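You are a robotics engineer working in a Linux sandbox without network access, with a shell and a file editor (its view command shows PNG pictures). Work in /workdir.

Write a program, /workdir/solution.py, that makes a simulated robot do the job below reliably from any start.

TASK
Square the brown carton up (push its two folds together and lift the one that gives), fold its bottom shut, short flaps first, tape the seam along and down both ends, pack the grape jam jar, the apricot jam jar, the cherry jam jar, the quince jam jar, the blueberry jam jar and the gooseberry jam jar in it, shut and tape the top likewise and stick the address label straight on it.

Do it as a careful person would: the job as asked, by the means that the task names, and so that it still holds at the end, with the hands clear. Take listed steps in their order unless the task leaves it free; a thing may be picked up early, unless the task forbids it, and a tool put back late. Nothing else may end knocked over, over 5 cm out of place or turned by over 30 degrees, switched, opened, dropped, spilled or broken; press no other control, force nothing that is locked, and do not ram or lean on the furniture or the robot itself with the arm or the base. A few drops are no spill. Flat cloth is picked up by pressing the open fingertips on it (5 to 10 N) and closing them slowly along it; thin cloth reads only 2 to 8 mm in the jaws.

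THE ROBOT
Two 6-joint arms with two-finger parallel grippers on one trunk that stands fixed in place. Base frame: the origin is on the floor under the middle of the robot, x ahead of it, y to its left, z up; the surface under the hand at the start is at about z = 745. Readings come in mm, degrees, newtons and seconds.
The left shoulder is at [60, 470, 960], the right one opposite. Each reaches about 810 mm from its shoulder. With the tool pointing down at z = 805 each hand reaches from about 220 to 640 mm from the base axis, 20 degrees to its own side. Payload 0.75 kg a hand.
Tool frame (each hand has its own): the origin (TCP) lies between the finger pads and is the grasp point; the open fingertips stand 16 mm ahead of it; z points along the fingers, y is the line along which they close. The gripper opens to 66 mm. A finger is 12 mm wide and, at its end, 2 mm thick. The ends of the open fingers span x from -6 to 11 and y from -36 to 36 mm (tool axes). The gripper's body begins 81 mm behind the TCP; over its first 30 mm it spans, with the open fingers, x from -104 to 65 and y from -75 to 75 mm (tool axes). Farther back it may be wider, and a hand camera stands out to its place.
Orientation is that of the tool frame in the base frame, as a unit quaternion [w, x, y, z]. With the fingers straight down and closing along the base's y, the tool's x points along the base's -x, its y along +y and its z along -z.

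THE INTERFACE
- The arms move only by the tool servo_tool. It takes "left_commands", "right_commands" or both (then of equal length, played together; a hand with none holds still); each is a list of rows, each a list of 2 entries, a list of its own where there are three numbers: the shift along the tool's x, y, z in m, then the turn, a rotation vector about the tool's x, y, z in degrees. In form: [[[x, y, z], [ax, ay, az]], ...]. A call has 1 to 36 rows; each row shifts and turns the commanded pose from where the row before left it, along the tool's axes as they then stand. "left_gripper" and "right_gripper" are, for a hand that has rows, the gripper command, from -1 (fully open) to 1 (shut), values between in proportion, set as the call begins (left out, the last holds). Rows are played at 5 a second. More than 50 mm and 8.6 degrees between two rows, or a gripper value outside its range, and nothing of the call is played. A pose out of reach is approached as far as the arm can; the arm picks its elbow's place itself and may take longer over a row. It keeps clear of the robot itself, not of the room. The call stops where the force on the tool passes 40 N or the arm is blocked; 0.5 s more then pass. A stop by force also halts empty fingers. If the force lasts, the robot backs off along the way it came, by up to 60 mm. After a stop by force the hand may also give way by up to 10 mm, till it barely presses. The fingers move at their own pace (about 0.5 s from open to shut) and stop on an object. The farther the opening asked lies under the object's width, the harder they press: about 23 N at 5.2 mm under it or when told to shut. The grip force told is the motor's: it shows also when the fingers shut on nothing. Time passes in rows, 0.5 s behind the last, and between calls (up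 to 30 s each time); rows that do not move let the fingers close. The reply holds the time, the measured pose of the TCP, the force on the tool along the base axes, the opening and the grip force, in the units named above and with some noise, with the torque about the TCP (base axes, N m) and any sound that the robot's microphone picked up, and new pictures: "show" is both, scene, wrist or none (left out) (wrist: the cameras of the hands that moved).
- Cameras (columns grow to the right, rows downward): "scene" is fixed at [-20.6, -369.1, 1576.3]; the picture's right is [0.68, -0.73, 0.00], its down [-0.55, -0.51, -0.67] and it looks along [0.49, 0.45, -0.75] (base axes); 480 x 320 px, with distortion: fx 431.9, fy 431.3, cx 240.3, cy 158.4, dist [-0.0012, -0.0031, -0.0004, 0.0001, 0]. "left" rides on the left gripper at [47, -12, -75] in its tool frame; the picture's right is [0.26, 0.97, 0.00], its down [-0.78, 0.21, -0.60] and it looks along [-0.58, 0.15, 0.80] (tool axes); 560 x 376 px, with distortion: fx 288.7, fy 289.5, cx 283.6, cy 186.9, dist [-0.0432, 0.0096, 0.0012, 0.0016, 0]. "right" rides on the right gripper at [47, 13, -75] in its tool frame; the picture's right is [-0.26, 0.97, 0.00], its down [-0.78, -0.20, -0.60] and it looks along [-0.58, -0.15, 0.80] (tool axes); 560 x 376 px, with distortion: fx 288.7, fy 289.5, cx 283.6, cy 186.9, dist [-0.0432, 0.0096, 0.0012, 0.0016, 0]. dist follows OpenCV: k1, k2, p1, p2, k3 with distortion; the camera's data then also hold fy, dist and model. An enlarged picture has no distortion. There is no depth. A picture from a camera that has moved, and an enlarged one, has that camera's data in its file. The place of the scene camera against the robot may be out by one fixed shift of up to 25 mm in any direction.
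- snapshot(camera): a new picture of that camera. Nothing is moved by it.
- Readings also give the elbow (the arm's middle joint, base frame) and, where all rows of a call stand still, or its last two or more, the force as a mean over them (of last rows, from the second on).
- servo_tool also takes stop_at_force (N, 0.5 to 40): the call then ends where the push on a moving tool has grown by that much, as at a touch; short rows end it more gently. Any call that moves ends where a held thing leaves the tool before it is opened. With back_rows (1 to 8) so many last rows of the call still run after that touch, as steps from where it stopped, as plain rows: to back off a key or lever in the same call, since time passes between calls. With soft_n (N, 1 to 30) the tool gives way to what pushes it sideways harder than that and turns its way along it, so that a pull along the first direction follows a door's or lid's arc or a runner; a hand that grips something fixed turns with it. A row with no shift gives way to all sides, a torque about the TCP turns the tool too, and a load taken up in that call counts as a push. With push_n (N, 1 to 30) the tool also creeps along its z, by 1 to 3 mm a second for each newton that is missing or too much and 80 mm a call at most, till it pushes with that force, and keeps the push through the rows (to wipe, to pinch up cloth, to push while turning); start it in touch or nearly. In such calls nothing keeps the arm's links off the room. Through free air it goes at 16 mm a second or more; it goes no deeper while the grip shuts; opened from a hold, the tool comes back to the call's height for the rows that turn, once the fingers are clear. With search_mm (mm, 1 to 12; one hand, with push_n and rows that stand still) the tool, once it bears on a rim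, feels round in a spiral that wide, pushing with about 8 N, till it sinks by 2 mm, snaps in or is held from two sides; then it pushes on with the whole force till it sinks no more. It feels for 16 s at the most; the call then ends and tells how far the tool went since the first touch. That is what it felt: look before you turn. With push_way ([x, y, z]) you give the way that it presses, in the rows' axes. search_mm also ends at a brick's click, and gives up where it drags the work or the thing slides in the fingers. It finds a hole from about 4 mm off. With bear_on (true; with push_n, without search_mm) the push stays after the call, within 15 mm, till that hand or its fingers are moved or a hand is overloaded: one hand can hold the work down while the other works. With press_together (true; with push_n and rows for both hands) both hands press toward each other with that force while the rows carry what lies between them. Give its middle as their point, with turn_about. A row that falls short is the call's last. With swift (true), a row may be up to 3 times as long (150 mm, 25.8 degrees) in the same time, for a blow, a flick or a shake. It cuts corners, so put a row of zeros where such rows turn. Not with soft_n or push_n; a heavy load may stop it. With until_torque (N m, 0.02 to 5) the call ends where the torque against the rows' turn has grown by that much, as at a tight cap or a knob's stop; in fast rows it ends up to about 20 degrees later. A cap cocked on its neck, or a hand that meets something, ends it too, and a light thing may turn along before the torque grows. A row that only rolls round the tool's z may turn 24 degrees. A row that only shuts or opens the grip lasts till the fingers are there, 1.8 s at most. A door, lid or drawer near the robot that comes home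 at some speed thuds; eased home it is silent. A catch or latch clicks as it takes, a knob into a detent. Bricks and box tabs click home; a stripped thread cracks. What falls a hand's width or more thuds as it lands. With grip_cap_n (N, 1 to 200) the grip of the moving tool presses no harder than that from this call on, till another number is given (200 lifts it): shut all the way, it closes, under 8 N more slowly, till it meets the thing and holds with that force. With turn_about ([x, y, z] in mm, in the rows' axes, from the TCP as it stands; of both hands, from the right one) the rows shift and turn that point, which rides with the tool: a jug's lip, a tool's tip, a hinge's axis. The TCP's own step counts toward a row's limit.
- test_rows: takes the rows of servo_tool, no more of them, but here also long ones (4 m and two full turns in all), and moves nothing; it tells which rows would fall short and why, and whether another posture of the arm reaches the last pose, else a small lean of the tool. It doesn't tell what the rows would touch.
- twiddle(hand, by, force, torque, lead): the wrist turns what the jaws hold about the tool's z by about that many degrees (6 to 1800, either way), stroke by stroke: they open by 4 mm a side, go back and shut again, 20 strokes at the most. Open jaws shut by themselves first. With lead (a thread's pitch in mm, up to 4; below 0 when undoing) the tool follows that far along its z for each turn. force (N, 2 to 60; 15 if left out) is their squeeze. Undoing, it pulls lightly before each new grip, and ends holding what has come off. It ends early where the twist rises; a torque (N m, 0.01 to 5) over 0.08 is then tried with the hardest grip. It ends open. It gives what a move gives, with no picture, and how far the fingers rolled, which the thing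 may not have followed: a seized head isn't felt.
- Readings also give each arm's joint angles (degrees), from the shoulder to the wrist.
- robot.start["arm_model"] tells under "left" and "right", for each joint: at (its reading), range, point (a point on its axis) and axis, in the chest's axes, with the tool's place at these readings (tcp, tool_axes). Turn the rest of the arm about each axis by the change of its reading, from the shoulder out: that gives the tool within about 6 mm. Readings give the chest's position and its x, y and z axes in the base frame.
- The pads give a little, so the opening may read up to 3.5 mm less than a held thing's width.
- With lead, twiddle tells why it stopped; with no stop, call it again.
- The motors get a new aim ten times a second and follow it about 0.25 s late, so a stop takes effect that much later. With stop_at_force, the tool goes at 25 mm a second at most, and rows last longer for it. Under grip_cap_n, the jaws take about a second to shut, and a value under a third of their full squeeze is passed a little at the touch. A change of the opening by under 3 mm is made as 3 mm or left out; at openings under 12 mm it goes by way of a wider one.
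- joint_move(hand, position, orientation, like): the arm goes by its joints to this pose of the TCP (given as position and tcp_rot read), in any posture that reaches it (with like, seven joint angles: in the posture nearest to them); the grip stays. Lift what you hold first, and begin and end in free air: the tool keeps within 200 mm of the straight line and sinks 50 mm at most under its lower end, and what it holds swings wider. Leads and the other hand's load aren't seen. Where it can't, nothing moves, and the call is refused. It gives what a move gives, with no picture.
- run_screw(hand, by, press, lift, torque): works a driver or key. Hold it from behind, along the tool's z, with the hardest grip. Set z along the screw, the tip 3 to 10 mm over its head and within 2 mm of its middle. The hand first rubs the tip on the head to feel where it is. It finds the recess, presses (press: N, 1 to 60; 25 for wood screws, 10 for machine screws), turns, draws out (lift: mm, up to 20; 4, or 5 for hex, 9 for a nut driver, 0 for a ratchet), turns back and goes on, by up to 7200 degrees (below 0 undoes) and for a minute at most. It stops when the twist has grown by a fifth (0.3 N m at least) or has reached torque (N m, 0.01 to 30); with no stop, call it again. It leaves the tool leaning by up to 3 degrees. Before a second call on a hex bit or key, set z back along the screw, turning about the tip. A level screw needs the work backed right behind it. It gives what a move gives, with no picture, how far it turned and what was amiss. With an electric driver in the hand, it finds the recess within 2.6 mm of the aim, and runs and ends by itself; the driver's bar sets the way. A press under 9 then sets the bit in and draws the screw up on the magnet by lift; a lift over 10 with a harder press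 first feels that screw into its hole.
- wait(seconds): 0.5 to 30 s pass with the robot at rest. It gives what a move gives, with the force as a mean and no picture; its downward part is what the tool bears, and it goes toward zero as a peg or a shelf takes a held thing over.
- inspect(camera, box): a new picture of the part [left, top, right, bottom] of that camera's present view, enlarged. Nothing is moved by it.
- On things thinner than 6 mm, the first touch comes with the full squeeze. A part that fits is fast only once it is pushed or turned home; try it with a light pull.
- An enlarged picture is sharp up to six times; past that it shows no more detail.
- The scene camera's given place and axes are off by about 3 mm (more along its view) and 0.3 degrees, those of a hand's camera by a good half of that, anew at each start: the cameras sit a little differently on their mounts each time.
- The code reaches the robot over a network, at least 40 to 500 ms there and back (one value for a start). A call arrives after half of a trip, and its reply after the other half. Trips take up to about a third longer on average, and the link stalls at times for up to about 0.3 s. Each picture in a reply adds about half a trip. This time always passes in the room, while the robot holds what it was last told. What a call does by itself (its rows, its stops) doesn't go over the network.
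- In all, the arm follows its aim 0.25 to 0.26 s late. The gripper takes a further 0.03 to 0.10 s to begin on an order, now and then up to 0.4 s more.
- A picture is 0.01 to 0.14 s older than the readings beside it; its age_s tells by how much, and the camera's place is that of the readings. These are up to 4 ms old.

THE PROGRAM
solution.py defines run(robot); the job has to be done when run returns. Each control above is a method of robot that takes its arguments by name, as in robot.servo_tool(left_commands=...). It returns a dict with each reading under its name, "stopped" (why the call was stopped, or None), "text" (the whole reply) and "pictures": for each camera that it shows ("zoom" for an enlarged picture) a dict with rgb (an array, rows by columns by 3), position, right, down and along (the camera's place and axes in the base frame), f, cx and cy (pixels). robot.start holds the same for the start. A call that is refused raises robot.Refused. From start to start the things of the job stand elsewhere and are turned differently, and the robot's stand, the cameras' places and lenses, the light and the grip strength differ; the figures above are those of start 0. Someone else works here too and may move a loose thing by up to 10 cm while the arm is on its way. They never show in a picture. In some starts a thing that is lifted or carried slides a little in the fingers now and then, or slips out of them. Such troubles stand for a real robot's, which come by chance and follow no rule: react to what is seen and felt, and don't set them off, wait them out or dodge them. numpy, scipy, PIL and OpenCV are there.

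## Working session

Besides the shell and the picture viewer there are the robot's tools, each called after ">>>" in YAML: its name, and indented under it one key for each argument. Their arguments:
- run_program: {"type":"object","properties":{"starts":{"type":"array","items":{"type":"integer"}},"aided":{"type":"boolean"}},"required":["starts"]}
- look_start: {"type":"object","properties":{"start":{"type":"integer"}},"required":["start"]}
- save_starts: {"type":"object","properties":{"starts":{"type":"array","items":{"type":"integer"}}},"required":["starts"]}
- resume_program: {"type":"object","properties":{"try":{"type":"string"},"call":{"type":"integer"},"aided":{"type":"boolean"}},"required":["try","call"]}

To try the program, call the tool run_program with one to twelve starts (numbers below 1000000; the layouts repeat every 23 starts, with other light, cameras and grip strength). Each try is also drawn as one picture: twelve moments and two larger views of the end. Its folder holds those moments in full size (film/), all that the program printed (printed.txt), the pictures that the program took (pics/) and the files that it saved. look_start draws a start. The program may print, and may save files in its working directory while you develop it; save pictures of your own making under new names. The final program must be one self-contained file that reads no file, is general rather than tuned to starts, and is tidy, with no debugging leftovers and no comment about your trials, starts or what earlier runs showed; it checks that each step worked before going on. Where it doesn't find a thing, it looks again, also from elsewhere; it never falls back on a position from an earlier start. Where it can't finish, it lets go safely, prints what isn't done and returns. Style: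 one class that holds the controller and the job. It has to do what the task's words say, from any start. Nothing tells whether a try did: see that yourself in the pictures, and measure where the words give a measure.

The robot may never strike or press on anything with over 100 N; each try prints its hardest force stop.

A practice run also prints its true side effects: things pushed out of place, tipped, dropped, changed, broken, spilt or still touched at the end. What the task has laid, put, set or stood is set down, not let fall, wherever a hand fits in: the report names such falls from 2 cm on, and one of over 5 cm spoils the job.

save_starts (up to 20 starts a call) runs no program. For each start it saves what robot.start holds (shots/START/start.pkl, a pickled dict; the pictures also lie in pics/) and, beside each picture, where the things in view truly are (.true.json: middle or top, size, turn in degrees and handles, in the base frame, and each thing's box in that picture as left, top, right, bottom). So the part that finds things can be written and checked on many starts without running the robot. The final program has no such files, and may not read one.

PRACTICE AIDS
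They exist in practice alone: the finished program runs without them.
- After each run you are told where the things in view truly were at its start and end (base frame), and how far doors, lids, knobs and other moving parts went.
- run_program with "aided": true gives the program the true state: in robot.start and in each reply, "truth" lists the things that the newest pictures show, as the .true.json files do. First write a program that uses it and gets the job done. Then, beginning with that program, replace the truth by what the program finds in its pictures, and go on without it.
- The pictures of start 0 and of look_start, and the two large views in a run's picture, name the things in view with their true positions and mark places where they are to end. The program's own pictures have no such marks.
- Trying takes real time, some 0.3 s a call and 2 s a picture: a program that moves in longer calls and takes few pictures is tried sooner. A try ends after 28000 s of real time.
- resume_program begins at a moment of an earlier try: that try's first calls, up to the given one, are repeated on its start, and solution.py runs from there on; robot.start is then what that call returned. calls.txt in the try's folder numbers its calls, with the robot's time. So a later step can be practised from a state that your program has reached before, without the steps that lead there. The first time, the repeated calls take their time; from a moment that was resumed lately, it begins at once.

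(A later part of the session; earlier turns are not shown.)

```bash
cd /workdir && cat p3_ctl.py p4_vis.py
```

```text
class Packer:
    """The controller of both arms, the camera work and the job.

    Whatever goes wrong in a step raises RuntimeError; the step is then tried anew from a fresh look.
    """

    def __init__(self, robot):
        self.robot, self.last = robot, robot.start
        self.arm = dict(AS_READ)
        self.errors = {hand: np.zeros(14) for hand in HANDS}
        self.load = {hand: NO_LOAD for hand in HANDS}
        self.command, self.q, self.slack, self.push = {}, {}, {}, {}
        self.things = {"unseen": [block((0, -900, 0), (900, 900, TABLE + 110)),
                                  block((0, -320, 0), (20, 320, 400), vec(590, 0, TABLE), rot(EY, 20))]}
        self.tint = {hand: np.zeros(2) for hand in HANDS}
        self.places, self.doubts, self.way_back = {}, {}, {}
        self.box, self.seat, self.swerve, self.heard, self.strips = None, GRASP, 0, "", [0, 0]
        for hand in HANDS:
            self.resync(hand)

    # ------------------------------------------------------------------ arm control

    def call(self, tool, **arguments):
        reply = getattr(self.robot, tool)(**arguments)
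        if "left_position" in reply:
            self.last = reply
        self.heard += str(reply.get("heard", ""))
        return reply

    def read_pose(self, hand):
        w, x, y, z = self.last[hand + "_tcp_rot"]
        return vec(*self.last[hand + "_position"]), Rotation.from_quat([x, y, z, w]).as_matrix()

    def read_joints(self, hand):
        q = np.delete(vec(*self.last[hand + "_joint angles"]), 2)
        exact = ik(AS_READ[hand], self.read_pose(hand), q)
        return q if exact is None or abs(exact - q).max() > 1 else exact

    def measured(self, hand):
        """Where the tool truly is."""
        return fk(self.arm[hand], self.read_joints(hand) + self.errors[hand][:6])

    def aim(self, hand):
        """Where the tool was last meant to be."""
        return fk(self.arm[hand], self.q[hand])

    def lag(self, hand, spot=TIP):
        """How far a point of the tool is from where it was meant to be."""
        (p, R), (p0, R0) = self.measured(hand), self.aim(hand)
        return p + R @ spot - p0 - R0 @ spot

    def resync(self, hand):
        """Take the present pose as the commanded one, as the robot does after a stop."""
        self.command[hand] = self.read_pose(hand)
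        self.q[hand] = self.read_joints(hand) + self.errors[hand][:6]
        self.slack[hand], self.push[hand] = np.zeros(6), np.r_[0, 0, 0, TIP]

    def release(self, hand):
        """Note that the hand holds nothing any more."""
        self.load[hand] = NO_LOAD
        self.way_back.pop(hand, None)

    def motor_pose(self, hand):
        """The pose to command so that the soft joints come to their aim against gravity, friction and the push."""
        give = sag(self.arm[hand], self.q[hand], self.load[hand], self.push[hand])
        drag = (FRICTION + FRICTION_OF_LOAD * abs(give)) * self.slack[hand]
        return fk(AS_READ[hand], self.q[hand] - give + drag - self.errors[hand][:6])

    def check(self, reply, hands):
        short = [hand for hand in hands if f"{hand} hand out of reach" in reply["text"]]
        for hand in HANDS if reply["stopped"] else short:
            self.resync(hand)
        for hand in hands:
            if f"({hand} hand): the held thing left" in (reply["stopped"] or ""):
                self.release(hand)
        if reply["stopped"] or short:
            raise RuntimeError(reply["stopped"] or f"the {short[0]} hand fell short")

    def play(self, paths, grips=None, pushes=None, **options):
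        """Move the hands through their lists of poses together, and let them come to rest.

        On the way each hand's push goes over to the one given: a force and, if not the fingertips, its place.
        """
        count, plans = max(len(poses) for poses in paths.values()), {}
        for hand, poses in paths.items():
            angles = follow(self.arm[hand], poses, self.q[hand])
            if angles is None or margin(angles - self.errors[hand][:6]) < 1.5:
                raise RuntimeError(f"the {hand} hand can't reach its place")
            angles = [self.q[hand], *angles] + [angles[-1]] * (count + 2 - len(poses))
            slack, old, plans[hand] = self.slack[hand], self.push[hand], []
            new = np.r_[(pushes or {}).get(hand, old), TIP][:6]
            for k, (before, q) in enumerate(zip(angles, angles[1:])):
                slack = np.clip(slack + (q - before) / 0.15, -1, 1)
                plans[hand].append((q, slack, old + (new - old) * min(1, (k + 1) / count)))
            plans[hand].append((angles[-1], np.zeros(6), new))
        for first in range(0, count + 3, 36):
            arguments = dict(options)
            for hand, plan in plans.items():
                rows = arguments[hand + "_commands"] = []
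                for self.q[hand], self.slack[hand], self.push[hand] in plan[first:first + 36]:
                    (p0, R0), (p, R) = self.command[hand], self.motor_pose(hand)
                    share = 1 / max(1, np.linalg.norm(p - p0) / 49, np.linalg.norm(rotvec(R0.T @ R)) / 8.5)
                    shift, turn = share * (p - p0), share * rotvec(R0.T @ R)
                    rows.append([(shift @ R0 / 1000).tolist(), turn.tolist()])
                    self.command[hand] = p0 + shift, R0 @ rot(turn)
                if hand in (grips or {}):
                    arguments[hand + "_gripper"] = float(1 - np.clip(grips[hand], 0, 66) / 33)
            self.check(self.call("servo_tool", **arguments), paths)

    def move(self, hand, *waypoints, step=20.0, turn=6.0, about=TIP, grip=None, push=None, **options):
        poses = line(self.aim(hand), waypoints or [self.aim(hand)] * 2, step, turn, about)
        self.play({hand: poses}, None if grip is None else {hand: grip},
                  None if push is None else {hand: np.r_[push, about]}, **options)

    def move_both(self, makers, *keys, step=12.0, grip=None, pushes=None):
        """Both hands go in step through the poses that their makers give for the keys."""
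        paths = {hand: [self.aim(hand)] for hand in HANDS}
        for key in keys:
            legs = {hand: line(paths[hand][-1], [makers[hand](*key)], step) for hand in HANDS}
            count = max(len(leg) for leg in legs.values())
            for hand, leg in legs.items():
                (p0, R0), (p, R) = paths[hand][-1], leg[-1]
                paths[hand] += [tips_at((p0 + R0 @ TIP) * (1 - t) + (p + R @ TIP) * t, R0 @ rot(rotvec(R0.T @ R), t))
                                for t in np.arange(1, count + 1) / count]
        self.play({hand: poses[1:] for hand, poses in paths.items()},
                  None if grip is None else dict.fromkeys(HANDS, grip), pushes)

    def shift(self, hand, by, **options):
        self.move(hand, moved(self.aim(hand), by), **options)

    def grip(self, hand, width, **options):
        self.move(hand, grip=width, **options)
        return self.last[hand + "_gripper_width"]

    def settle(self, hand, within=1.2):
        """In free air, close up on the aim."""
        for _ in range(4):
            if np.linalg.norm(self.lag(hand)) < within:
                return
            error = self.q[hand] - self.read_joints(hand) - self.errors[hand][:6]
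            self.slack[hand] = np.sign(error) * (abs(error) * LEVERS > within / 4)
            self.play({hand: [self.aim(hand)]})

    def bear(self, hand, force, spot=TIP, most=12.0):
        """Press with the force, and tell how far from the aim the surface was met; the aim goes there."""
        way, total = unit(force), 0.0
        self.move(hand, push=force, about=spot)
        for _ in range(3):
            further = np.clip(total + self.lag(hand, spot) @ way, -most, most) - total
            if abs(further) < 1.5:
                break
            self.shift(hand, further * way, step=3)
            total += further
        return total * way

    def glide(self, hand, q):
        """Take a load gently to these joint angles, if the wrist needn't go straight on the way."""
        start = self.q[hand]
        if not self.load[hand][0] or min(start[4] * np.sign(q[4]), abs(q[4])) < 12:
            return False
        shares = (1 - cos(np.linspace(0, 180, 4 + int((abs(q - start) * LEVERS).max() / 13)))) / 2
        self.play({hand: [fk(self.arm[hand], start + share * (q - start)) for share in shares[1:]]})
        return True

    def swing(self, hand, q):
        """Go straight to these joint angles, by the joints."""
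        before = self.q[hand]
        self.q[hand], self.slack[hand], self.push[hand] = q, np.zeros(6), np.r_[0, 0, 0, TIP]
        position, axes = self.motor_pose(hand)
        x, y, z, w = Rotation.from_matrix(axes).as_quat().tolist()
        try:
            reply = self.call("joint_move", hand=hand, position=position.tolist(), orientation=[w, x, y, z],
                              like=np.insert(q - self.errors[hand][:6], 2, 0).tolist())
        except self.robot.Refused:
            self.q[hand] = before
            return False
        self.command[hand] = position, axes
        self.check(reply, [hand])
        if abs(self.read_joints(hand) + self.errors[hand][:6] - q).max() > 15:
            self.q[hand] = ik(self.arm[hand], self.aim(hand), self.read_joints(hand))
            raise RuntimeError(f"the {hand} arm came into another posture")
        return True

    # ------------------------------------------------------------------ planning

    def fixed(self, *but):
        """Blocks round everything on the table but the carton and the things named."""
        return [PLATFORM] + [b for name, blocks in self.things.items() if name not in but for b in blocks]

    def other_arm(self, hand):
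        other = HANDS[hand == "left"]
        return arm_blocks(self.arm[other], self.q[other])

    def around(self, hand):
        """Blocks round all that a hand has to keep clear of on its way."""
        return self.fixed() + self.other_arm(hand) + ([] if self.box is None else plates(self.box))

    def suits(self, hand, poses, blocks=None, width=66.0, q=None):
        """How well a path suits the arm (below 0: not at all), and its joint angles in the best posture."""
        arm = self.arm[hand]
        if any(ik(arm, pose) is None for pose in poses):
            return -999.0, None
        poses = line(poses[0], poses, 35, 12)
        firsts = [ik(arm, poses[0], flip=flip) for flip in (0, 1)] if q is None else [q]
        angles = max((follow(arm, poses, first) for first in firsts), key=comfort)
        value, blocks = comfort(angles), self.fixed() if blocks is None else blocks
        if value > -15 and blocks:
            value = min(value, min(clearance(arm, q, blocks, width) for q in angles) - 3)
        return value, angles

    def choose(self, hand, maker, options, keys, blocks=None, width=66.0):
        """The maker of poses bound to the option that suits the arm at the keys, and how well it does."""
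        def score(option):
            return self.suits(hand, [maker(*option, *key) for key in keys], blocks, width)[0]

        option, value = best(options, score)
        self.note("choose", hand, round(value), option)
        return partial(maker, *option or ()), value

    def plan(self, hand, *arguments, **options):
        maker, value = self.choose(hand, *arguments, **options)
        if value < -8:
            raise RuntimeError(f"the {hand} hand has no room")
        return maker

    def room(self, hand, q, blocks):
        """The distance of the arm and its load from the blocks."""
        room, points = clearance(self.arm[hand], q, blocks), self.load[hand][2]
        if len(points):
            p, R = fk(self.arm[hand], q)
            room = min(room, gaps(p + points @ R.T, blocks).min())
        return room

    def route(self, hand, goal, wide=30):
        """Joint angles by way of which the arm gets to the goal through free air, if it can with so wide a berth."""
        arm, start = self.arm[hand], self.q[hand]
        blocks = self.around(hand) + [TABLE_TOP]
        ends = [(q, self.room(hand, q, blocks)) for q in (start, goal)]

        def free(a, b):
            return all(self.room(hand, q, blocks) >= min(wide, *[room - 3 + abs(q - end).max() / 2 for end, room in ends])
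                       for q in np.linspace(a, b, 3 + int(abs(b - a).max() / 3))[1:-1])

        def exits(q):
            pose = fk(arm, q)
            ways = [ik(arm, moved(backed(pose, back), up * EZ), q)
                    for up, back in ((70, 0), (50, 50), (0, 80), (150, 0), (130, 80))]
            return [[]] + [[way] for way in ways if margin(way) > 6 and free(q, way)]

        if free(start, goal):
            return [goal]
        random = np.random.default_rng(0)
        pairs = sorted(product(exits(start), exits(goal)), key=lambda pair: len(pair[0] + pair[1]))
        for attempt in range(len(pairs) + 400):
            (out, back), between = pairs[attempt % len(pairs)], []
            if attempt >= len(pairs):
                share = random.random(6) if attempt % 2 else random.random()
                q = start + (goal - start) * share + random.normal([0, -15, -10, 0, 0, 0], [15, 15, 15, 20, 20, 20])
                if margin(q) < 8 or abs(q[4]) < 12 or q[2] < 30 or self.room(hand, q, blocks) < wide:
                    continue
                between = [q]
            legs = (out or [start]) + between + (back or [goal])
            if all(free(a, b) for a, b in zip(legs, legs[1:])):
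                return out + between + back + [goal]
        if wide > 6:
            return self.route(hand, goal, wide - 12)
        raise RuntimeError(f"the {hand} arm finds no free way")

    def go(self, hand, *poses):
        """Travel through free air to the first pose, in the posture that suits all of them best."""
        value, angles = self.suits(hand, poses, [])
        if value < -10:
            raise RuntimeError(f"the {hand} hand can't reach its place")
        legs = self.route(hand, angles[0])
        while legs:
            if self.glide(hand, legs[0]) or self.swing(hand, legs[0]):
                legs.pop(0)
            elif abs(legs[0] - self.q[hand]).max() > 8:
                legs.insert(0, (legs[0] + self.q[hand]) / 2)
            else:
                raise RuntimeError(f"the {hand} arm finds no free way")

    def go_both(self, makers, keys):
        for hand in HANDS:
            self.go(hand, *[makers[hand](*key) for key in keys])

    def park(self, hand):
        """Take the hand aside, to where its camera overlooks the middle of the table."""
        pose = looking(hand, vec(350, 0, TABLE + 80), 78 * SIDE[hand], 45, 520)
        if np.linalg.norm(self.aim(hand)[0] - pose[0]) > 20:
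            self.go(hand, pose)
        if self.last[hand + "_gripper_width"] < 60:
            self.grip(hand, 66)

    # ------------------------------------------------------------------ cameras

    def view(self, hand):
        """A new picture of a hand's camera, with the camera put where it truly is."""
        picture = self.call("snapshot", camera=hand)["pictures"][hand]
        axes = Rotation.from_matrix(np.c_[picture["right"], picture["down"], picture["along"]]).as_matrix()
        p, R = self.read_pose(hand)
        view = {key: picture[key] for key in ("rgb", "f", "fy", "cx", "cy", "dist")}
        view.update(hand=hand, q=self.read_joints(hand), in_tool=((picture["position"] - p) @ R, R.T @ axes),
                    tool=self.measured(hand), arm=self.other_arm(hand), tint=self.tint[hand],
                    clear=clear_of_fingers(picture["rgb"]))
        view["C"], view["R"] = camera_pose(view, self.errors[hand])
        return view

    def survey(self):
        """Pictures of the whole table from both hands, in varied postures."""
        stations = [(350, 420, 1070, 0, 15, 0), (420, 560, 1080, 75, 8, 0), (340, 240, 1060, 25, 15, 0),
                    (330, 190, 1050, 95, 0, 0), (250, 310, 960, 110, 30, -40), (430, 140, 920, 0, -20, -30),
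                    (290, 20, 1030, -10, 40, 50), (400, 40, 980, -80, 40, 50), (280, 290, 1040, -30, 40, 30)]
        views = []
        for hand in HANDS:
            self.park(hand)
        for hand, s in SIDE.items():
            for x, y, z, yaw, pitch, roll in stations:
                self.go(hand, (vec(x, -s * y, z), down(s * yaw, pitch, s * roll)))
                views.append(self.view(hand))
            self.park(hand)
        return views

    def calibrate(self, views, pairs, rays, blocks=()):
        """Find the errors of both arms and their cameras that make all views agree.

        The marks that the pairs of rays go to lie on the table or on top of the blocks.
        """
        spread = np.tile([2, 0.4, 0.4, 3, 3, 3, 1.8, 1.8, 1.8, 0.18, 0.18, 0.18, 0.2, 0.2], 2)

        def on_table(x):
            errors = dict(zip(HANDS, x.reshape(2, -1)))
            C, R = (np.array(a)[pairs] for a in zip(*[camera_pose(view, errors[view["hand"]]) for view in views]))
            ways = np.einsum("nkij,nkj->nki", R, rays)
            ways /= -ways[..., 2:]
            return C + ways * (C[..., 2:] - TABLE), ways

        def misfit(x):
            gap, parallax = (a[:, 0, :2] - a[:, 1, :2] for a in on_table(x))
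            return (gap - heights[:, None] * parallax).ravel()

        x, heights = np.concatenate([self.errors[hand] for hand in HANDS]), np.zeros(len(pairs))
        places, ways = on_table(x)
        for height in np.arange(0, 78, 0.5) if blocks else ():
            heights[gaps((places - height * ways).mean(1), blocks) <= 0.25] = height
        for scale in (4, 2, 1.5, 1, 1, 1, 1) if blocks else (30, 15, 8, 5, 4, 3, 3):
            r = misfit(x)
            J = np.array([misfit(x + d) - r for d in np.eye(len(x)) * 1e-3]).T / 1e-3
            weighted = J.T * (0.1 / (scale**2 + (r * r).reshape(-1, 2).sum(1).repeat(2)))
            x = x - np.linalg.solve(weighted @ J + np.diag(spread**-2), weighted @ r + x / spread**2)
        self.note("calibrated", len(pairs), np.median(abs(misfit(x))).round(2), x.reshape(2, -1).round(2).tolist())
        if blocks and np.median(abs(misfit(x))) > 1.2:
            raise RuntimeError("the pictures don't agree")
        for hand, errors in zip(HANDS, x.reshape(2, -1)):
            self.q[hand] = self.q[hand] + (errors - self.errors[hand])[:6]
            self.errors[hand], self.arm[hand] = errors, arm_at(hand, errors[12:])
        for view in views:
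            view["C"], view["R"] = camera_pose(view, self.errors[view["hand"]])

    def look(self, hand, target, yaw, rises=(60, 70, 50), distances=(340, 300, 400)):
        """A view of the target from about this direction, as near to it as suits the arm."""
        options = [(target, yaw + turn, rise, distance) for turn in (0, 20, -20, 40, -40, 70, -70)
                   for distance in distances for rise in rises]
        self.go(hand, self.plan(hand, partial(looking, hand), options, [()], self.around(hand))())
        if self.last[hand + "_gripper_width"] < 60:
            self.grip(hand, 66)
        return self.view(hand)

    def put(self, name, place):
        self.places[name], self.things[name] = place, bulk(name, place)

    def sight(self, name, views, guess, span, turns=(0,), spread=(10, 10, 6), lead=None):
        """Search the views for a thing round the guess, and tell whether it was found."""
        taken = [place for other, place in self.places.items() if other != name and {name, other} <= set(JARS)]
        place, support = locate(views, *LOOKS[name], guess, spread, span, turns, lead=lead, taken=taken)
        self.note_sight(name, place, support)
        if borne_out(support) > 0.33:
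            self.put(name, place)
        return borne_out(support) > 0.33

    def sight_all(self, views):
        """Search the survey for all things, each in its part of the table; lids least like the card come first."""
        self.places, missing = {}, []
        for name in sorted(JARS, key=lambda name: -abs(HUES[name][0] - HUES["apricot"][0])):
            guess = np.mean([*self.places.values()] or [vec(440, 330, LID_LEVEL)], 0)
            if not self.sight(name, views, guess, 290 - 25 * len(self.places), spread=(10, 10, 0)):
                missing.append(name)
        missing += [name for name, x, y, span, turns in (("tape gun", 330, -450, 200, range(-40, 41, 8)),
                                                         ("label", 480, -260, 200, range(-60, 61, 10)))
                    if not self.sight(name, [view for view in views if view["hand"] == "right"], vec(x, y, 0), span, turns)]
        if missing:
            raise RuntimeError("not to be seen: " + ", ".join(missing))
        jars = np.array([self.places[name][:2] for name in JARS])
        guess = vec(*np.median(jars, 0), yaw_of(np.linalg.svd(jars - jars.mean(0))[2][0]))
        if not self.sight("board", views, guess, 40, range(-30, 31, 10)):
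            self.put("board", guess)
        if not self.sight("leaflet", views[::2], vec(630, 0, 0), 120, range(-24, 25, 6), (20, 20, 8)):
            self.put("leaflet", vec(590, 0, 0))
        flat, _ = locate(views[2::3] + views[6::9], "card", plates, carton(400, 0, 0, 90, 2),
                         CARTON_SPREAD * (np.arange(13) < 3), 170, range(-90, 90, 8))
        self.box = max((flat, changed(flat, yaw=wrap(flat[2] + 180))), key=partial(slots_in, views))

    def find_things(self):
        """Survey the table, calibrate the arms on its grain, and find everything on it."""
        views = self.survey()
        marks = common_marks(views)
        self.calibrate(views, *marks)
        for hand in HANDS:
            self.tint[hand][:] = table_tint([view for view in views if view["hand"] == hand])
        self.sight_all(views)
        self.calibrate(views, *marks, self.fixed("tape gun", "leaflet", "unseen")[1:] + plates(self.box))
        self.sight_all(views)
        self.things.pop("unseen", None)
        self.find_carton()

    def find(self, hand, name, yaw, aside=(0, 0, 0), **options):
        """Look at a thing, and from elsewhere too, until it is seen twice at one place."""
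        views, turns = [], (0,) if name in JARS else (0, -8, 8, -16, 16, -24, 24, -32, 32)
        for turn, span in ((0, 110), (50, 110), (-50, 160), (0, 220), (50, 220)):
            before = self.places[name]
            views.append(self.look(hand, vec(*before[:2], TABLE + 60) + aside, yaw + turn, **options))
            if self.sight(name, views[-2:], before, span, turns, lead=1) and abs(self.places[name] - before).max() < 7:
                return
        raise RuntimeError(f"the {name} isn't to be seen")

    def find_carton(self, *guesses, hands=HANDS):
        """Look at the carton, which should be near one of these states; if it isn't, search for it."""
        guesses = guesses or [self.box]
        self.box = guesses[0]
        for hand in hands:
            self.park(hand)
        views, others = [self.view(hand) for hand in hands], self.fixed("leaflet")[1:]
        found = fit_carton(views, guesses, others)
        if borne_out(found[1]) < 0.55 or abs(found[0] - self.box)[:2].max() > 45:
            self.box = found[0]
            for hand in hands:
                views.append(self.look(hand, carton_pose(self.box)[0], 45 * SIDE[hand], (55, 45), (450, 400)))
                self.park(hand)
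            found = fit_carton(views, [found[0], *guesses], others)
        if borne_out(found[1]) < 0.52:
            found = likeliest([found, fit_carton(views, postures(found[0]), others, 170, range(-180, 180, 10))], 15)
        self.note_box(views, guesses, *found)
        if borne_out(found[1]) < 0.38:
            self.box = guesses[0]
            raise RuntimeError("the carton isn't to be seen")
        self.box = plainest(found[0])
        if self.box[4] < 15:
            ways = [changed(self.box, yaw=wrap(self.box[2] + turn)) for turn in (0, 180)]
            self.box = max(ways, key=lambda way: slots_in(views, way) + 0.1 * cos(way[2] - guesses[0][2]))

    def check_place(self, name, before, place, support, least=0.37):
        """Have a thing looked for that doesn't seem to be at its place, unless it has just been found there again."""
        doubted = self.doubts.pop(name, before + 99)
        if abs(place - before)[:3].max() < 7 and (support - least).sum() > -0.5:
            return place
        if abs(doubted - before)[:3].max() < 5:
            return before
        self.doubts[name] = before
        raise RuntimeError(f"the {name} isn't where it was")

    def confirm(self, *hands):
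        """Just before a touch: the carton's state, if it is still where it was seen."""
        views = [self.view(hand) for hand in hands or HANDS]
        found = locate(views, "card", plates, self.box, carton_spread(self.box), 110, (0, -12, 12),
                       self.fixed("leaflet")[1:], 8)
        self.note_box(views, [self.box], *found)
        return self.check_place("carton", self.box, *found, 0.25)

    def confirm_thing(self, hand, name):
        """Likewise for another thing."""
        found = fit([self.view(hand)], *LOOKS[name], self.places[name], (5, 5, 0.5) if name in JARS else (2, 2, 2))
        self.note_sight(name, *found)
        return self.check_place(name, self.places[name], *found)
```

```bash
cd /workdir && cat dev2.py; ls runs | tail -30; cat chk.py vt.py
```

```text
from scipy.optimize import least_squares
import resource, pickle, traceback, copy, time, os, sys
np.set_printoptions(precision=1, suppress=True, linewidth=250)
WALLS = ('front', 'right', 'back', 'left')
def short(t): return t['name'].replace('brown carton ', '').replace(' jam jar', '')
def true_tube(T):
    """middle, axes (u, n, w) and skew from truth parts"""
    def res(x):
        K = rot(x[3:6]); u, n, w = K.T; s = u*cos(x[6]) + n*sin(x[6]); A = x[:3] - 100*u - 70*s
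        P = [A, A+200*u, A+200*u+140*s, A+140*s, A]; o = []
        for k, name in enumerate(WALLS):
            d = unit(P[k+1]-P[k]); m = np.cross(w, d); c = (P[k]+P[k+1])/2 - 1.75*m
            t = T.get('brown carton' if k == 0 else name+' wall')
            if t: o += list(c - t['centre'])
            if t and k: o += list(30*(w - t['axis'])) + [2*((180-x[6] if k == 2 else x[6]) - t['now'])]
            for e, sg in (('bottom', 1), ('top', -1)):
                t = T.get(f'{name} {e} flap')
                if t:
                    pv = c + sg*HINGE[k % 2]*w
                    o += list(pv - t['pivot']) + list(.5*(pv + 35.5*(sg*w*cos(t['now']) + m*sin(t['now'])) - t['centre'])) + list(30*(-sg*d - t['axis']))
        return np.array(o)
    if len(res(np.zeros(7))) < 15: return None
    for v in ([90,0,0], [0,0,0], [180,0,0], [-90,0,0], [0,0,120], [0,170,0], [60,60,60]):
        s = least_squares(res, np.r_[350, 0, 800, v, 60], max_nfev=60)
        if np.sqrt(np.mean(s.fun**2)) < 1.5: return s.x[:3], rot(s.x[3:6]), s.x[6]
def true_state(T, guess):
    fit = true_tube(T)
    if fit is None: return None
    M, K, th = fit; G = rot(EZ, guess[2]) @ rot(EX, guess[3]); out = []
    for S, order, flip in (((1,1,1), (0,1,2,3), 0), ((-1,-1,1), (2,3,0,1), 0), ((1,-1,-1), (2,1,0,3), 1), ((-1,1,-1), (0,3,2,1), 1)):
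        A = K*S; yaw = yaw_of(A[:, 0]); roll = np.degrees(np.arctan2(A[2, 1], A[2, 2]))
        fl = [T.get(f'{WALLS[k]} {e} flap', {}).get('now', guess[5+4*i+j]) for i, e in enumerate(('top', 'bottom') if flip else ('bottom', 'top')) for j, k in enumerate(order)]
        out.append((np.trace(G.T @ A), vec(*M[:2], guess[2]+wrap(yaw-guess[2]), roll, 180-th if flip else th, *fl), M[2], np.degrees(np.arcsin(A[2, 0]))))
    return max(out, key=lambda o: o[0])[1:]
def fmt(s): return ' '.join(f'{x:.0f}' for x in s[:2]) + ' y%.1f r%.0f k%.1f [' % tuple(s[2:5]) + ' '.join(f'{x:.0f}' for x in s[5:9]) + '|' + ' '.join(f'{x:.0f}' for x in s[9:]) + ']'
class Dev(Packer):
    SKIP = ('robot', 'last', 'f', 'LOG', 'ST', 'n', 'DATA', 'fresh', 't0', 'last_view', 'troubles', 'stage', 'surveyed', 'way_back')
    def __init__(s, robot):
        s.f = open('log.txt', 'w'); s.LOG = []; s.ST = {}; s.n = 0; s.T = {}; s.fresh = {}; s.DATA = []; s.stage = ''; s.quiet = 0; s.troubles = 0; s.t0 = time.time()
        s.dry = getattr(robot, 'dry', False) is True
        super().__init__(robot); s.absorb(robot.start)
        if 'RESUME' in globals() and not s.dry:
            s.n, S = pickle.load(open('/workdir/runs/'+RESUME[0]+'/st.pkl', 'rb'))[RESUME[1]]; s.__dict__.update(S)
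    def absorb(s, r):
        if r.get('truth') is not None and r.get('pictures'):
            s.fresh = {short(t): t for t in r['truth']}
            for n, t in s.fresh.items():
                if n in s.T and (n in JARS or n in ('red tape gun', 'label feeder', 'jam jar board', 'jam parcel leaflet')) and not s.way_back and t['centre'][2] < 790 and s.T[n]['centre'][2] < 790 and np.linalg.norm(vec(*t['centre'])-s.T[n]['centre']) > 8: s.note('MOVED', n, s.T[n]['centre'], t['centre'], s.T[n].get('yaw'), t.get('yaw'), 'call', s.n)
            s.T.update(s.fresh)
    def mark(s, name):
        s.ST[name] = (s.n, copy.deepcopy({k: v for k, v in s.__dict__.items() if k not in s.SKIP and not callable(v)}))
        pickle.dump(s.ST, open('st.pkl', 'wb')); s.note('MARK', name, 'call', s.n, 't%.0f' % s.last['t'], 'cpu%.0f' % time.process_time(), 'mb%d' % (resource.getrusage(0).ru_maxrss/1024))
    def note(s, *a):
        if str(a[0]) != 'choose' or not s.quiet: print(*a, file=s.f, flush=True)
    def opening(s, *a):
        s.quiet += 1; r = super().opening(*a); s.quiet -= 1; return r
    def choose(s, *a, **k):
        s.quiet += 1; r = super().choose(*a, **k); s.quiet -= 1; return r
    def plan(s, hand, *a, **k):
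        maker, value = s.choose(hand, *a, **k)
        if value < 8: s.note('  PLAN', hand, sys._getframe(1).f_code.co_name, round(value), [x for x in maker.args if np.ndim(x) == 0])
        if value < -8: raise RuntimeError(f"the {hand} hand has no room")
        return maker
    def call(s, tool, **a):
        r = super().call(tool, **a); s.n += 1; s.absorb(r)
        if tool in ('servo_tool', 'joint_move') and not s.dry:
            hands = [h for h in HANDS if h+'_commands' in a or a.get('hand') == h]
            o = f"{s.n} {sys._getframe(1).f_code.co_name[0]}{s.where()}"
            for h in hands: o += f" |{h[0]} {s.measured(h)[0].round()} e{s.lag(h).round(1)} F{np.array(r[h+'_ft_force']).round()} w{r[h+'_gripper_width']:.0f}"
            if r.get('stopped'): o += ' STOP ' + r['stopped'][:130]
            if 'out of reach' in r['text']: o += ' TEXT ' + r['text'][r['text'].find('out of reach')-20:][:260].replace('\n', ' ')
            if r.get('heard'): o += ' HEARD ' + str(r['heard'])
            s.note('.' + ' '.join(o.replace('. ', ' ').replace('.]', ']').replace('-0 ', '0 ').replace('-0]', '0]').split()).replace('[ ', '['))
        return r
    def where(s):
        f = sys._getframe(2)
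        while f.f_code.co_name in ('play', 'move', 'swing', 'go', 'shift', 'grip', 'move_both', 'go_both', 'call', 'roll'): f = f.f_back
        return f' {f.f_code.co_name}:{f.f_lineno}'
    def view(s, hand):
        if s.dry: return {'hand': hand}
        v = super().view(hand); v['truth'] = s.fresh; v['n'] = s.n; v['arms'] = {h: (s.arm[h], s.read_joints(h)+s.errors[h][:6], s.last[h+'_gripper_width']) for h in HANDS}
        s.last_view = v; return v
    def scene(s):
        s.call('snapshot', camera='scene'); return s.fresh
    def keep(s, kind, views, **k):
        s.DATA.append(dict(kind=kind, stage=s.stage, n=s.n, views=[{**{k: x for k, x in v.items() if k not in ('colour', 'likeness')}, 'rgb': cv2.imencode('.png', v['rgb'])[1], 'clear': None} for v in views], things=copy.deepcopy(s.things), **k))
    def truth_of(s, views):
        T = {}
        for v in views: T.update(v['truth'])
        return T
    def aided(s): return s.robot.start.get('truth') is not None or bool(s.T)
    def note_box(s, views, guesses, x, support):
        true = None; by = sys._getframe(1).f_code.co_name
        if s.aided(): true = true_state({**s.scene(), **s.truth_of(views)}, x); true = true and true[0]
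        s.keep('carton', views, guesses=list(guesses), true=true, by=by, found=x)
        e = '' if true is None else ' err ' + ' '.join('%.0f' % v for v in (x-true)[:9])
        bad = true is not None and (abs(x-true)[:5].max() > 6 or abs(x-true)[5:9].max() > 12) or borne_out(support) < 0.55
        s.note('  BOX' if by == 'find_carton' else '  CONF' if bad else '.conf', fmt(x), '%.2f/%d' % (borne_out(support), len(support)) + (e if bad or by == 'find_carton' else ''))
    def note_views(s, kind, views): s.keep(kind, views, box=s.box)
    def note_sight(s, name, x, support):
        t = s.T.get({'tape gun': 'red tape gun', 'label': 'address label'}.get(name, name)); e = ''
        if t and name not in ('board', 'leaflet'):
            true = vec(*t['handles'][0][:2], t['yaw']) if name == 'tape gun' else vec(*t['centre'][:2], t['yaw']+90 if name == 'label' else t['centre'][2]+28.5)
            e = 'err ' + ' '.join('%.0f' % v for v in x-true)
        by = sys._getframe(2).f_code.co_name; quiet = by in ('sight_all', '<listcomp>') or (borne_out(support) > .5 and (not e or abs(x-true).max() < 7))
        if by not in ('sight_all', '<listcomp>'): s.keep('sight', [s.last_view], name=name, found=x, true=t, by=by)
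        s.note('.see' if quiet else '  SEE', by, name, ' '.join('%.0f' % v for v in x), '%.2f/%d' % (borne_out(support), len(support)), e)
    def note_seat(s, seat, support):
        s.keep('seat', [s.last_view], found=seat); g = s.aided() and s.scene().get('red tape gun'); e = ''
        if g:
            p, R = s.measured('right'); H = (vec(*g['handles'][0])-p) @ R; d = down(0, -34) @ ((vec(*g['centre'])-p) @ R - H)
            pitch = 34 + np.degrees(np.arctan2(-d[2], d[0])); e = 'true %s %.1f' % ((-down(0, -pitch) @ H).round(), pitch)
        s.note('  seat', seat, '%.2f' % borne_out(support), e)
    def note_trouble(s, e):
        s.note('TROUBLE', '/'.join(f'{x.name}:{x.lineno}' for x in traceback.extract_tb(e.__traceback__)[1:][-4:]), str(e)[:150], 'call', s.n); s.note_state()
        s.troubles += 1
        if s.troubles >= globals().get('MAXTROUBLE', 8): raise KeyError('enough')
    def note_state(s):
        if not s.aided() or s.box is None: return
        t = true_state(s.scene(), s.box); s.note('.state' if sys._getframe(1).f_code.co_name != 'note_trouble' else '  state', 'none' if t is None else fmt(t[0]) + ' z%.0f p%.0f' % (t[1]-TABLE, t[2]))
    def survey(s):
        views = super().survey(); s.surveyed = views; return views
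    def find_things(s):
        try: super().find_things()
        finally: s.keep('survey', s.__dict__.pop('surveyed', []), errors=copy.deepcopy(s.errors), true=dict(s.T))
    def note_roller(s, top, u):
        g = s.aided() and s.scene().get('red tape gun')
        if not g: return
        grasp = seat_of(s.seat)
        H, C = vec(*g['handles'][0]), vec(*g['centre']); p, R = s.measured('right'); Z = R @ grasp[1].T @ EZ; d = unit(C-H); Z = unit(Z-d*(d@Z))
        X = rot(Z, -10.4) @ d; P = C + 141.5*X - 51*np.cross(Z, X); A = np.c_[u, np.cross(EZ, u), EZ]; P0 = p + R @ grasp[1].T @ (ROLLER - grasp[0])
        t = true_state(s.fresh, s.box); T = top if t is None else vec(*t[0][:2], t[1]+50.25)
        s.note('.   roller', ((P-T) @ A).round(), 'vs model', ((P-P0) @ A).round(), 'box', ((T-top) @ A).round())
    def note_jars(s):
        if not s.aided(): return
        s.view('left'); M, u, w = s.upright()
        s.note('.jars', *[f"{n[:3]}{((vec(*t['centre'])-vec(*M[:2], TABLE)) @ np.c_[u, w, EZ]).round().astype(int).tolist()}t{t['tilt']}" for n, t in s.fresh.items() if n in JARS and np.linalg.norm(t['centre']-M) < 110])
    def note_label(s, place, support):
        M, u, w = s.upright(); s.keep('label', [s.last_view], box=s.box, found=place)
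        o = ('  label', ((vec(*place[:2], 0)-M) @ np.c_[u, w]).round(), round(place[2]-s.box[2]), '%.2f' % borne_out(support))
        if s.aided():
            s.scene(); L = s.T['address label']
            o += ('true', ((vec(*L['centre'])-M) @ np.c_[u, w, EZ]).round(), 'yaw', round(wrap(L['yaw']+90-s.box[2])), 'tilt', L['tilt'], L['foot_top_z'])
        s.note(*o)
    def steps(s):
        steps = list(enumerate(super().steps()))
        if 'RESUME' in globals():
            first = RESUME[1]
            if isinstance(first, str): first = 2 if first == 'shut1' else 10; steps[first] = (first, ('tape', lambda e=first == 2, once=[1]: (once and once.pop() and s.tape_end(e), s.close_end(e))))
            steps = steps[first:]
        def wrapped(k, name, step):
            if s.stage != name: s.stage = name; s.note('==', k, name); s.mark(k)
            if k >= globals().get('UNTIL', 99): raise KeyError('until')
            step()
        return [(name, partial(wrapped, k, name, step)) for k, (name, step) in steps]
def run(robot):
    b = Dev(robot)
    try: b.work(); b.note('END t%.0f calls %d real %.0f cpu %.0f' % (b.last['t'], b.n, time.time()-b.t0, time.process_time()))
    except Exception as e: b.note('EXC', '/'.join(f'{x.name}:{x.lineno}' for x in traceback.extract_tb(e.__traceback__)[2:]), repr(e)); print('EXC', b.stage, repr(e))
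    pickle.dump(b.DATA, open('data.pkl', 'wb'))
    return b
114_start19
114_start20
114_start21
114_start22
115_start0
115_start21
115_start3
115_start9
116_start26
116_start9
117_start0
117_start21
117_start26
117_start9
118_start0
118_start21
118_start28
118_start29
119_start1
119_start10
119_start13
119_start14
119_start19
119_start2
119_start21
119_start28
119_start29
119_start4
119_start7
119_start8
import sys,pickle; from solution import *
def load(run,k=0):
    D=pickle.load(open(f'runs/{run}/data.pkl','rb'))
    for d in D:
        for v in d['views']: v['rgb']=cv2.imdecode(v['rgb'],1); v['clear']=clear_of_fingers(v['rgb'])
    return D
if __name__=='__main__':
  D=load(sys.argv[1]); V=D[0]['views']; E=D[1]['errors']
  F=[(k,f) for k,f in enumerate(map(table_features,V)) if f]
  P=[]
  for a,one in F:
    for b,other in F:
      if b<a:
        for r in matched_rays(one,other):
            (C1,R1),(C2,R2)=[camera_pose(V[k],E[V[k]['hand']]) for k in (a,b)]
            w1,w2=unit(R1@r[0]),unit(R2@r[1]); t=np.linalg.lstsq(np.c_[w1,-w2],C2-C1,rcond=None)[0]
            if w1@w2<.95: P.append((C1+t[0]*w1+C2+t[1]*w2)/2)
  P=np.array(P); print(len(P))
  for y in range(-700,700,100):
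    print(y,[('%d:%.1f'%(len(q),np.median(q[:,2])-745) if len(q)>3 else '-') for x in range(200,700,100) for q in [P[(abs(P[:,0]-x-50)<50)&(abs(P[:,1]-y-50)<50)]]])
"""vision test helpers"""
from chk import *; from mont import mont
import time
def prep(run):
    D=load(run); V=D[0]['views']; E=D[1]['errors']
    for v in V: v['C'],v['R']=camera_pose(v,E[v['hand']])
    tint={h:table_tint([v for v in V if v['hand']==h]) for h in HANDS}
    for d in D:
        for v in d['views']: v['tint']=tint[v['hand']]; v['arm']=arm_blocks(*v['arms'][HANDS[v['hand']=='left']][:2])
    return D
def others(d):
    A=d['views'][0]['arms']; return [PLATFORM][:0]+[b for n,bl in d['things'].items() if n!='leaflet' for b in bl]+[b for h in HANDS for b in arm_blocks(*A[h][:2])[:4]+arm_blocks(*A[h][:2])[5:]]
def drawn(v,sheets,oth=(),base=None,sc=1):
    im=(v['rgb'][...,::-1] if base is None else base).copy(); im=cv2.resize(im,None,fx=sc,fy=sc,interpolation=cv2.INTER_CUBIC)
    i,e,a,o=seen_edges(v['C'],sheets,list(oth))
    for p,k in zip(project(v,e),o): cv2.circle(im,tuple(int(round((c+.5)*sc-.5)) for c in p),1,(255,0,0) if k else (0,255,0),-1)
    return im[::-1,::-1].copy()
def surv(k):
    V=pickle.load(open(f'surv/{k}.pkl','rb'))[0]; T=pickle.load(open(f'truth/{k}.pkl','rb'))
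    tint={h:table_tint([v for v in V if v['hand']==h]) for h in HANDS}
    for v in V: v['tint']=tint[v['hand']]; v['arm']=[]
    return V,T
```

```bash
cd /workdir && grep -h "  seat" runs/11[5-9]_*/log.txt | awk '{print}' | head -80; for d in runs/11[0-9]_*; do n=$(grep -c "  seat" $d/log.txt 2>/dev/null); [ "$n" != "0" ] && echo -n "$d:$n "; done
```

```text
  seat [46.4 -6.1 54.2] 0.27 true [51.  0. -9.] 36.2
  seat [46.1 -6.6 59.9] 0.21 true [53.  1. -7.] 30.8
  seat [46.2 -8.4 36.4] 0.33 true [47. -1. -5.] 35.8
  seat [ 46.5 -10.8  38.8] 0.69 true [51.  1. -4.] -4.1
  seat [46.5 -5.1 37.2] 0.28 true [51.  0. -8.] 37.2
  seat [47.5 -6.9 37.4] 0.37 true [49.  1. -9.] 36.8
  seat [ 46.5  -5.  -24.9] 0.11 true [50.  3. -7.] 36.8
  seat [46.4 -5.2 37. ] 0.26 true [49. -0. -8.] 36.5
  seat [47.2 -5.3 38.8] 0.25 true [48.  1. -9.] 36.9
  seat [ 46.7  -5.1 -25. ] 0.10 true [50.  3. -7.] 36.9
  seat [46.4 -5.3 37.1] 0.29 true [49.  0. -8.] 36.2
  seat [47.  -5.3 38.7] 0.25 true [49.  1. -9.] 36.5
  seat [ 47.1  -5.  -25. ] 0.10 true [50.  3. -8.] 35.9
  seat [46.1 -9.  36.2] 0.45 true [48. -1. -6.] 35.6
  seat [ 46.7  -9.  -25. ] 0.25 true [42. -4. -6.] 35.5
  seat [48.1 -7.1 18.9] 0.47 true [41.  1. -8.] 20.5
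  seat [45.9 -7.9 36.7] 0.43 true [45. -1. -5.] 36.4
  seat [46.5 -7.8 38.1] 0.29 true [44.  0. -5.] 36.7
  seat [46.2 -5.4 38.8] 0.38 true [42.  1. -4.] 38.7
  seat [46.9 -5.7 37.6] 0.42 true [48. -2. -2.] 38.6
  seat [47.  -5.3 37.1] 0.34 true [46. -3. -2.] 37.2
  seat [47.4 -4.8 36.8] 0.33 true [43. -1. -3.] 38.2
  seat [47.2 -7.8 35.8] 0.30 true [48.  3. -5.] 36.4
  seat [46.8 -7.5 36.9] 0.33 true [46.  4. -6.] 35.9
  seat [47.1 -4.  38.8] 0.48 true [43. -2. -4.] 38.4
  seat [47.2 -6.  37.1] 0.34 true [48.  3. -3.] 37.1
  seat [47.3 -8.7 35.2] 0.21 true [48.  5. -4.] 36.6
  seat [46.4 -5.8 37.1] 0.49 true [44. -2. -7.] 36.6
  seat [46.4 -5.7 37.4] 0.33 true [50.  3. -2.] 37.5
  seat [47.2 -8.9 34.9] 0.20 true [49.  5. -3.] 37.2
  seat [46.5 -5.5 37.7] 0.51 true [44. -2. -6.] 36.6
  seat [46.2 -4.5 37.5] 0.25 true [51.  4.  1.] 40.8
  seat [47.6 -3.5 39.7] 0.34 true [43.  4. -0.] 39.7
  seat [47.  -2.8 39.7] 0.39 true [38. -0. -2.] 39.7
  seat [46.4 -4.6 37.6] 0.26 true [50.  3.  1.] 40.4
  seat [46.7 -4.4 37.6] 0.23 true [48.  4.  1.] 40.1
  seat [46.2 -4.2 37. ] 0.31 true [44. -1. -1.] 40.3
  seat [46.7 -7.6 36.5] 0.45 true [47. -0. -6.] 36.5
  seat [47.7 -5.7 35.8] 0.42 true [49. -1. -6.] 36.5
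  seat [47.5 -4.9 36.3] 0.42 true [41. -1. -5.] 36.4
  seat [46.3 -5.9 35.9] 0.47 true [38. -0. -6.] 36.3
  seat [46.8 -4.4 36.8] 0.45 true [48. -0. -4.] 36.8
  seat [47.1 -4.1 36.3] 0.36 true [47. -1. -5.] 36.4
  seat [47.1 -5.5 36.1] 0.49 true [45. -0. -6.] 36.2
  seat [46.9 -4.8 33.4] 0.20 true [50.  1. 20.] 54.5
  seat [47.1 -4.9 -4. ] 0.23 true [47. -1. 18.] 35.5
  seat [ 46.6  -5.4 -17.5] 0.19 true [ 52. -14.  22.] 22.2
  seat [46.6 -6.8 35.9] 0.40 true [49. -2. -4.] 36.1
  seat [47.  -6.7 34.3] 0.37 true [48. -3. -4.] 36.5
  seat [46.7 -5.5 35.8] 0.42 true [38. -3. -4.] 36.7
  seat [46.7 -5.5 36.8] 0.40 true [49. -1. -3.] 37.6
  seat [47.2 -5.3 35.8] 0.40 true [48. -3. -3.] 37.0
  seat [46.6 -6.3 35.1] 0.40 true [38. -3. -4.] 36.0
  seat [47.1 -7.8 35.6] 0.29 true [51. -1. -9.] 35.9
  seat [47.2 -7.9 40.6] 0.28 true [ 49.   2. -10.] 38.1
  seat [47.1 -8.3 38.3] 0.34 true [49.  3. -8.] 38.8
  seat [47.1 -6.2 35. ] 0.34 true [52. -1. -8.] 34.7
  seat [47.1 -6.2 33.9] 0.27 true [51. -3. -7.] 35.9
  seat [47.1 -6.8 35.1] 0.29 true [50.  1. -3.] 38.7
runs/116_start26:2 runs/116_start9:2 runs/117_start26:9 runs/117_start9:9 runs/118_start0:15 runs/118_start29:1 runs/119_start19:6 runs/119_start29:3 runs/119_start4:6 runs/119_start7:6 
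```

```bash
cd /workdir && grep -n "take_gun\|seat\|roller\|TROUBLE\|RIP\|put_gun" runs/119_start29/log.txt | cut -c1-190 | head -50; cat mont.py
```

```text
36:TROUBLE wrapped:2395/find_things:2365/find_things:1292/sight_all:1274 not to be seen: apricot call 42
273:.304 s take_gun:1823 |r [320 -341 897] e[3.6 0.3 1.6] F[5 3 -1] w66
274:.305 s take_gun:1823 |r [320 -341 829] e[4.1 -0.2 3.7] F[2 -1 4] w66
275:.306 p take_gun:1824 |r [335 -340 797] e[-0.2 0.8 0.8] F[-3 -1 2] w55
276:.see take_gun tape gun 307 -342 -0 0.77/49 err -0 -3 -0
277:.308 p take_gun:1827 |r [355 -340 767] e[-0.7 1.4 0 ] F[-2 2 -1] w55
278:.309 p take_gun:1828 |r [355 -340 767] e[-0.6 1.5 0 ] F[1 2 0] w22
279:.310 p take_gun:1833 |r [356 -341 798] e[0.6 0.5 1.2] F[2 0 -5] w22
280:.311 p take_gun:1834 |r [353 -341 852] e[-0.6 0.5 0.5] F[0 0 -3] w22
284:  seat [46.9 -4.8 33.4] 0.20 true [50.  1. 20.] 54.5
287:.   roller [131.  83. -21.] vs model [-8. 86. 20.] box [-5.  2.  0.]
289:.   roller [118.  83. -20.] vs model [-8. 85. 19.] box [-5.  2.  0.]
294:.   roller [72. 92. 11.] vs model [-7. 90. 23.] box [ 7. -1.  0.]
296:.   roller [91. 89. 35.] vs model [-5. 90. 21.] box [ 7. -1.  0.]
297:NO RIP
299:.   roller [125.  88. -20.] vs model [-4. 88. 20.] box [ 7. -1.  0.]
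301:.   roller [112.  71. -27.] vs model [-7. 73. 12.] box [ 7. -1.  0.]
306:.   roller [47. 84. 15.] vs model [-11.  80.  16.] box [18.  0.  0.]
308:.   roller [76. 80. 30.] vs model [-8. 82. 13.] box [18.  0.  0.]
309:NO RIP
311:.   roller [109.  79. -27.] vs model [-10.  81.  13.] box [18.  0.  0.]
313:.   roller [111.  75. -30.] vs model [-5. 80. 12.] box [18.  0.  0.]
317:.   roller [44. 84. 15.] vs model [-14.  89.  17.] box [17.  9.  0.]
319:.   roller [80. 76. 27.] vs model [-4. 88. 13.] box [17.  9.  0.]
320:NO RIP
322:.   roller [72. 76. 24.] vs model [-6. 87. 12.] box [17.  9.  0.]
326:.   roller [34. 75. 15.] vs model [-4. 87. 12.] box [17. 10.  8.]
333:.   roller [-153.  133.  -16.] vs model [-2. 30. -2.] box [  50. -112.    8.]
335:.   roller [-170.  133.  -11.] vs model [-1. 29. -1.] box [  50. -112.    8.]
336:TROUBLE run_tape:1895/roll:1875/move:994/play:970 the right hand can't reach its place call 362
341:  seat [47.1 -4.9 -4. ] 0.23 true [47. -1. 18.] 35.5
344:.371 s put_gun:1858 |r [234 141 1223] e[-98 48.9 -17.1] F[-4 -11 -5] w31 STOP stopped (right hand): the arm was blocked; the commanded pose is now the measured one
345:TROUBLE put_gun:1858/go:1158/swing:1060/check:959 stopped (right hand): the arm was blocked; the commanded pose is now the measured one call 371
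350:  seat [ 46.6  -5.4 -17.5] 0.19 true [ 52. -14.  22.] 22.2
351:.378 s put_gun:1858 |r [250 110 1174] e[-58.6 23.1 4.7] F[-8 10 -2] w22
352:.379 s put_gun:1858 |r [367 -13 1077] e[4.1 0 5.1] F[-4 -3 0] w0 STOP stopped (right hand): the held thing left the tool; the commanded pose is now the measured one
353:TROUBLE put_gun:1858/go:1158/swing:1060/check:959 stopped (right hand): the held thing left the tool; the commanded pose is now the measured one call 379
437:TROUBLE take_gun:1820/find:1306 the tape gun isn't to be seen call 472
451:TROUBLE take_gun:1820/find:1306 the tape gun isn't to be seen call 485
465:TROUBLE take_gun:1820/find:1306 the tape gun isn't to be seen call 498
import cv2,numpy as np,sys,os,glob
def mont(files,cols=3,scale=1.0,out='v/m.png',rot=False):
    ims=[]
    for f in files:
        im=cv2.imread(f) if isinstance(f,str) else f
        if rot: im=np.ascontiguousarray(im[::-1,::-1])
        if scale!=1: im=cv2.resize(im,None,fx=scale,fy=scale,interpolation=cv2.INTER_CUBIC if scale>1 else cv2.INTER_AREA)
        if isinstance(f,str): cv2.putText(im,os.path.basename(f)[:-4],(3,16),0,0.55,(255,255,0),2)
        ims.append(im)
    H=max(i.shape[0] for i in ims);W=max(i.shape[1] for i in ims)
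    rows=(len(ims)+cols-1)//cols
    M=np.zeros((rows*H,cols*W,3),np.uint8)
    for k,im in enumerate(ims): M[k//cols*H:k//cols*H+im.shape[0],k%cols*W:k%cols*W+im.shape[1]]=im
    cv2.imwrite(out,M)
if __name__=='__main__':
    mont(sys.argv[4:],int(sys.argv[2]),float(sys.argv[3]),sys.argv[1])
```

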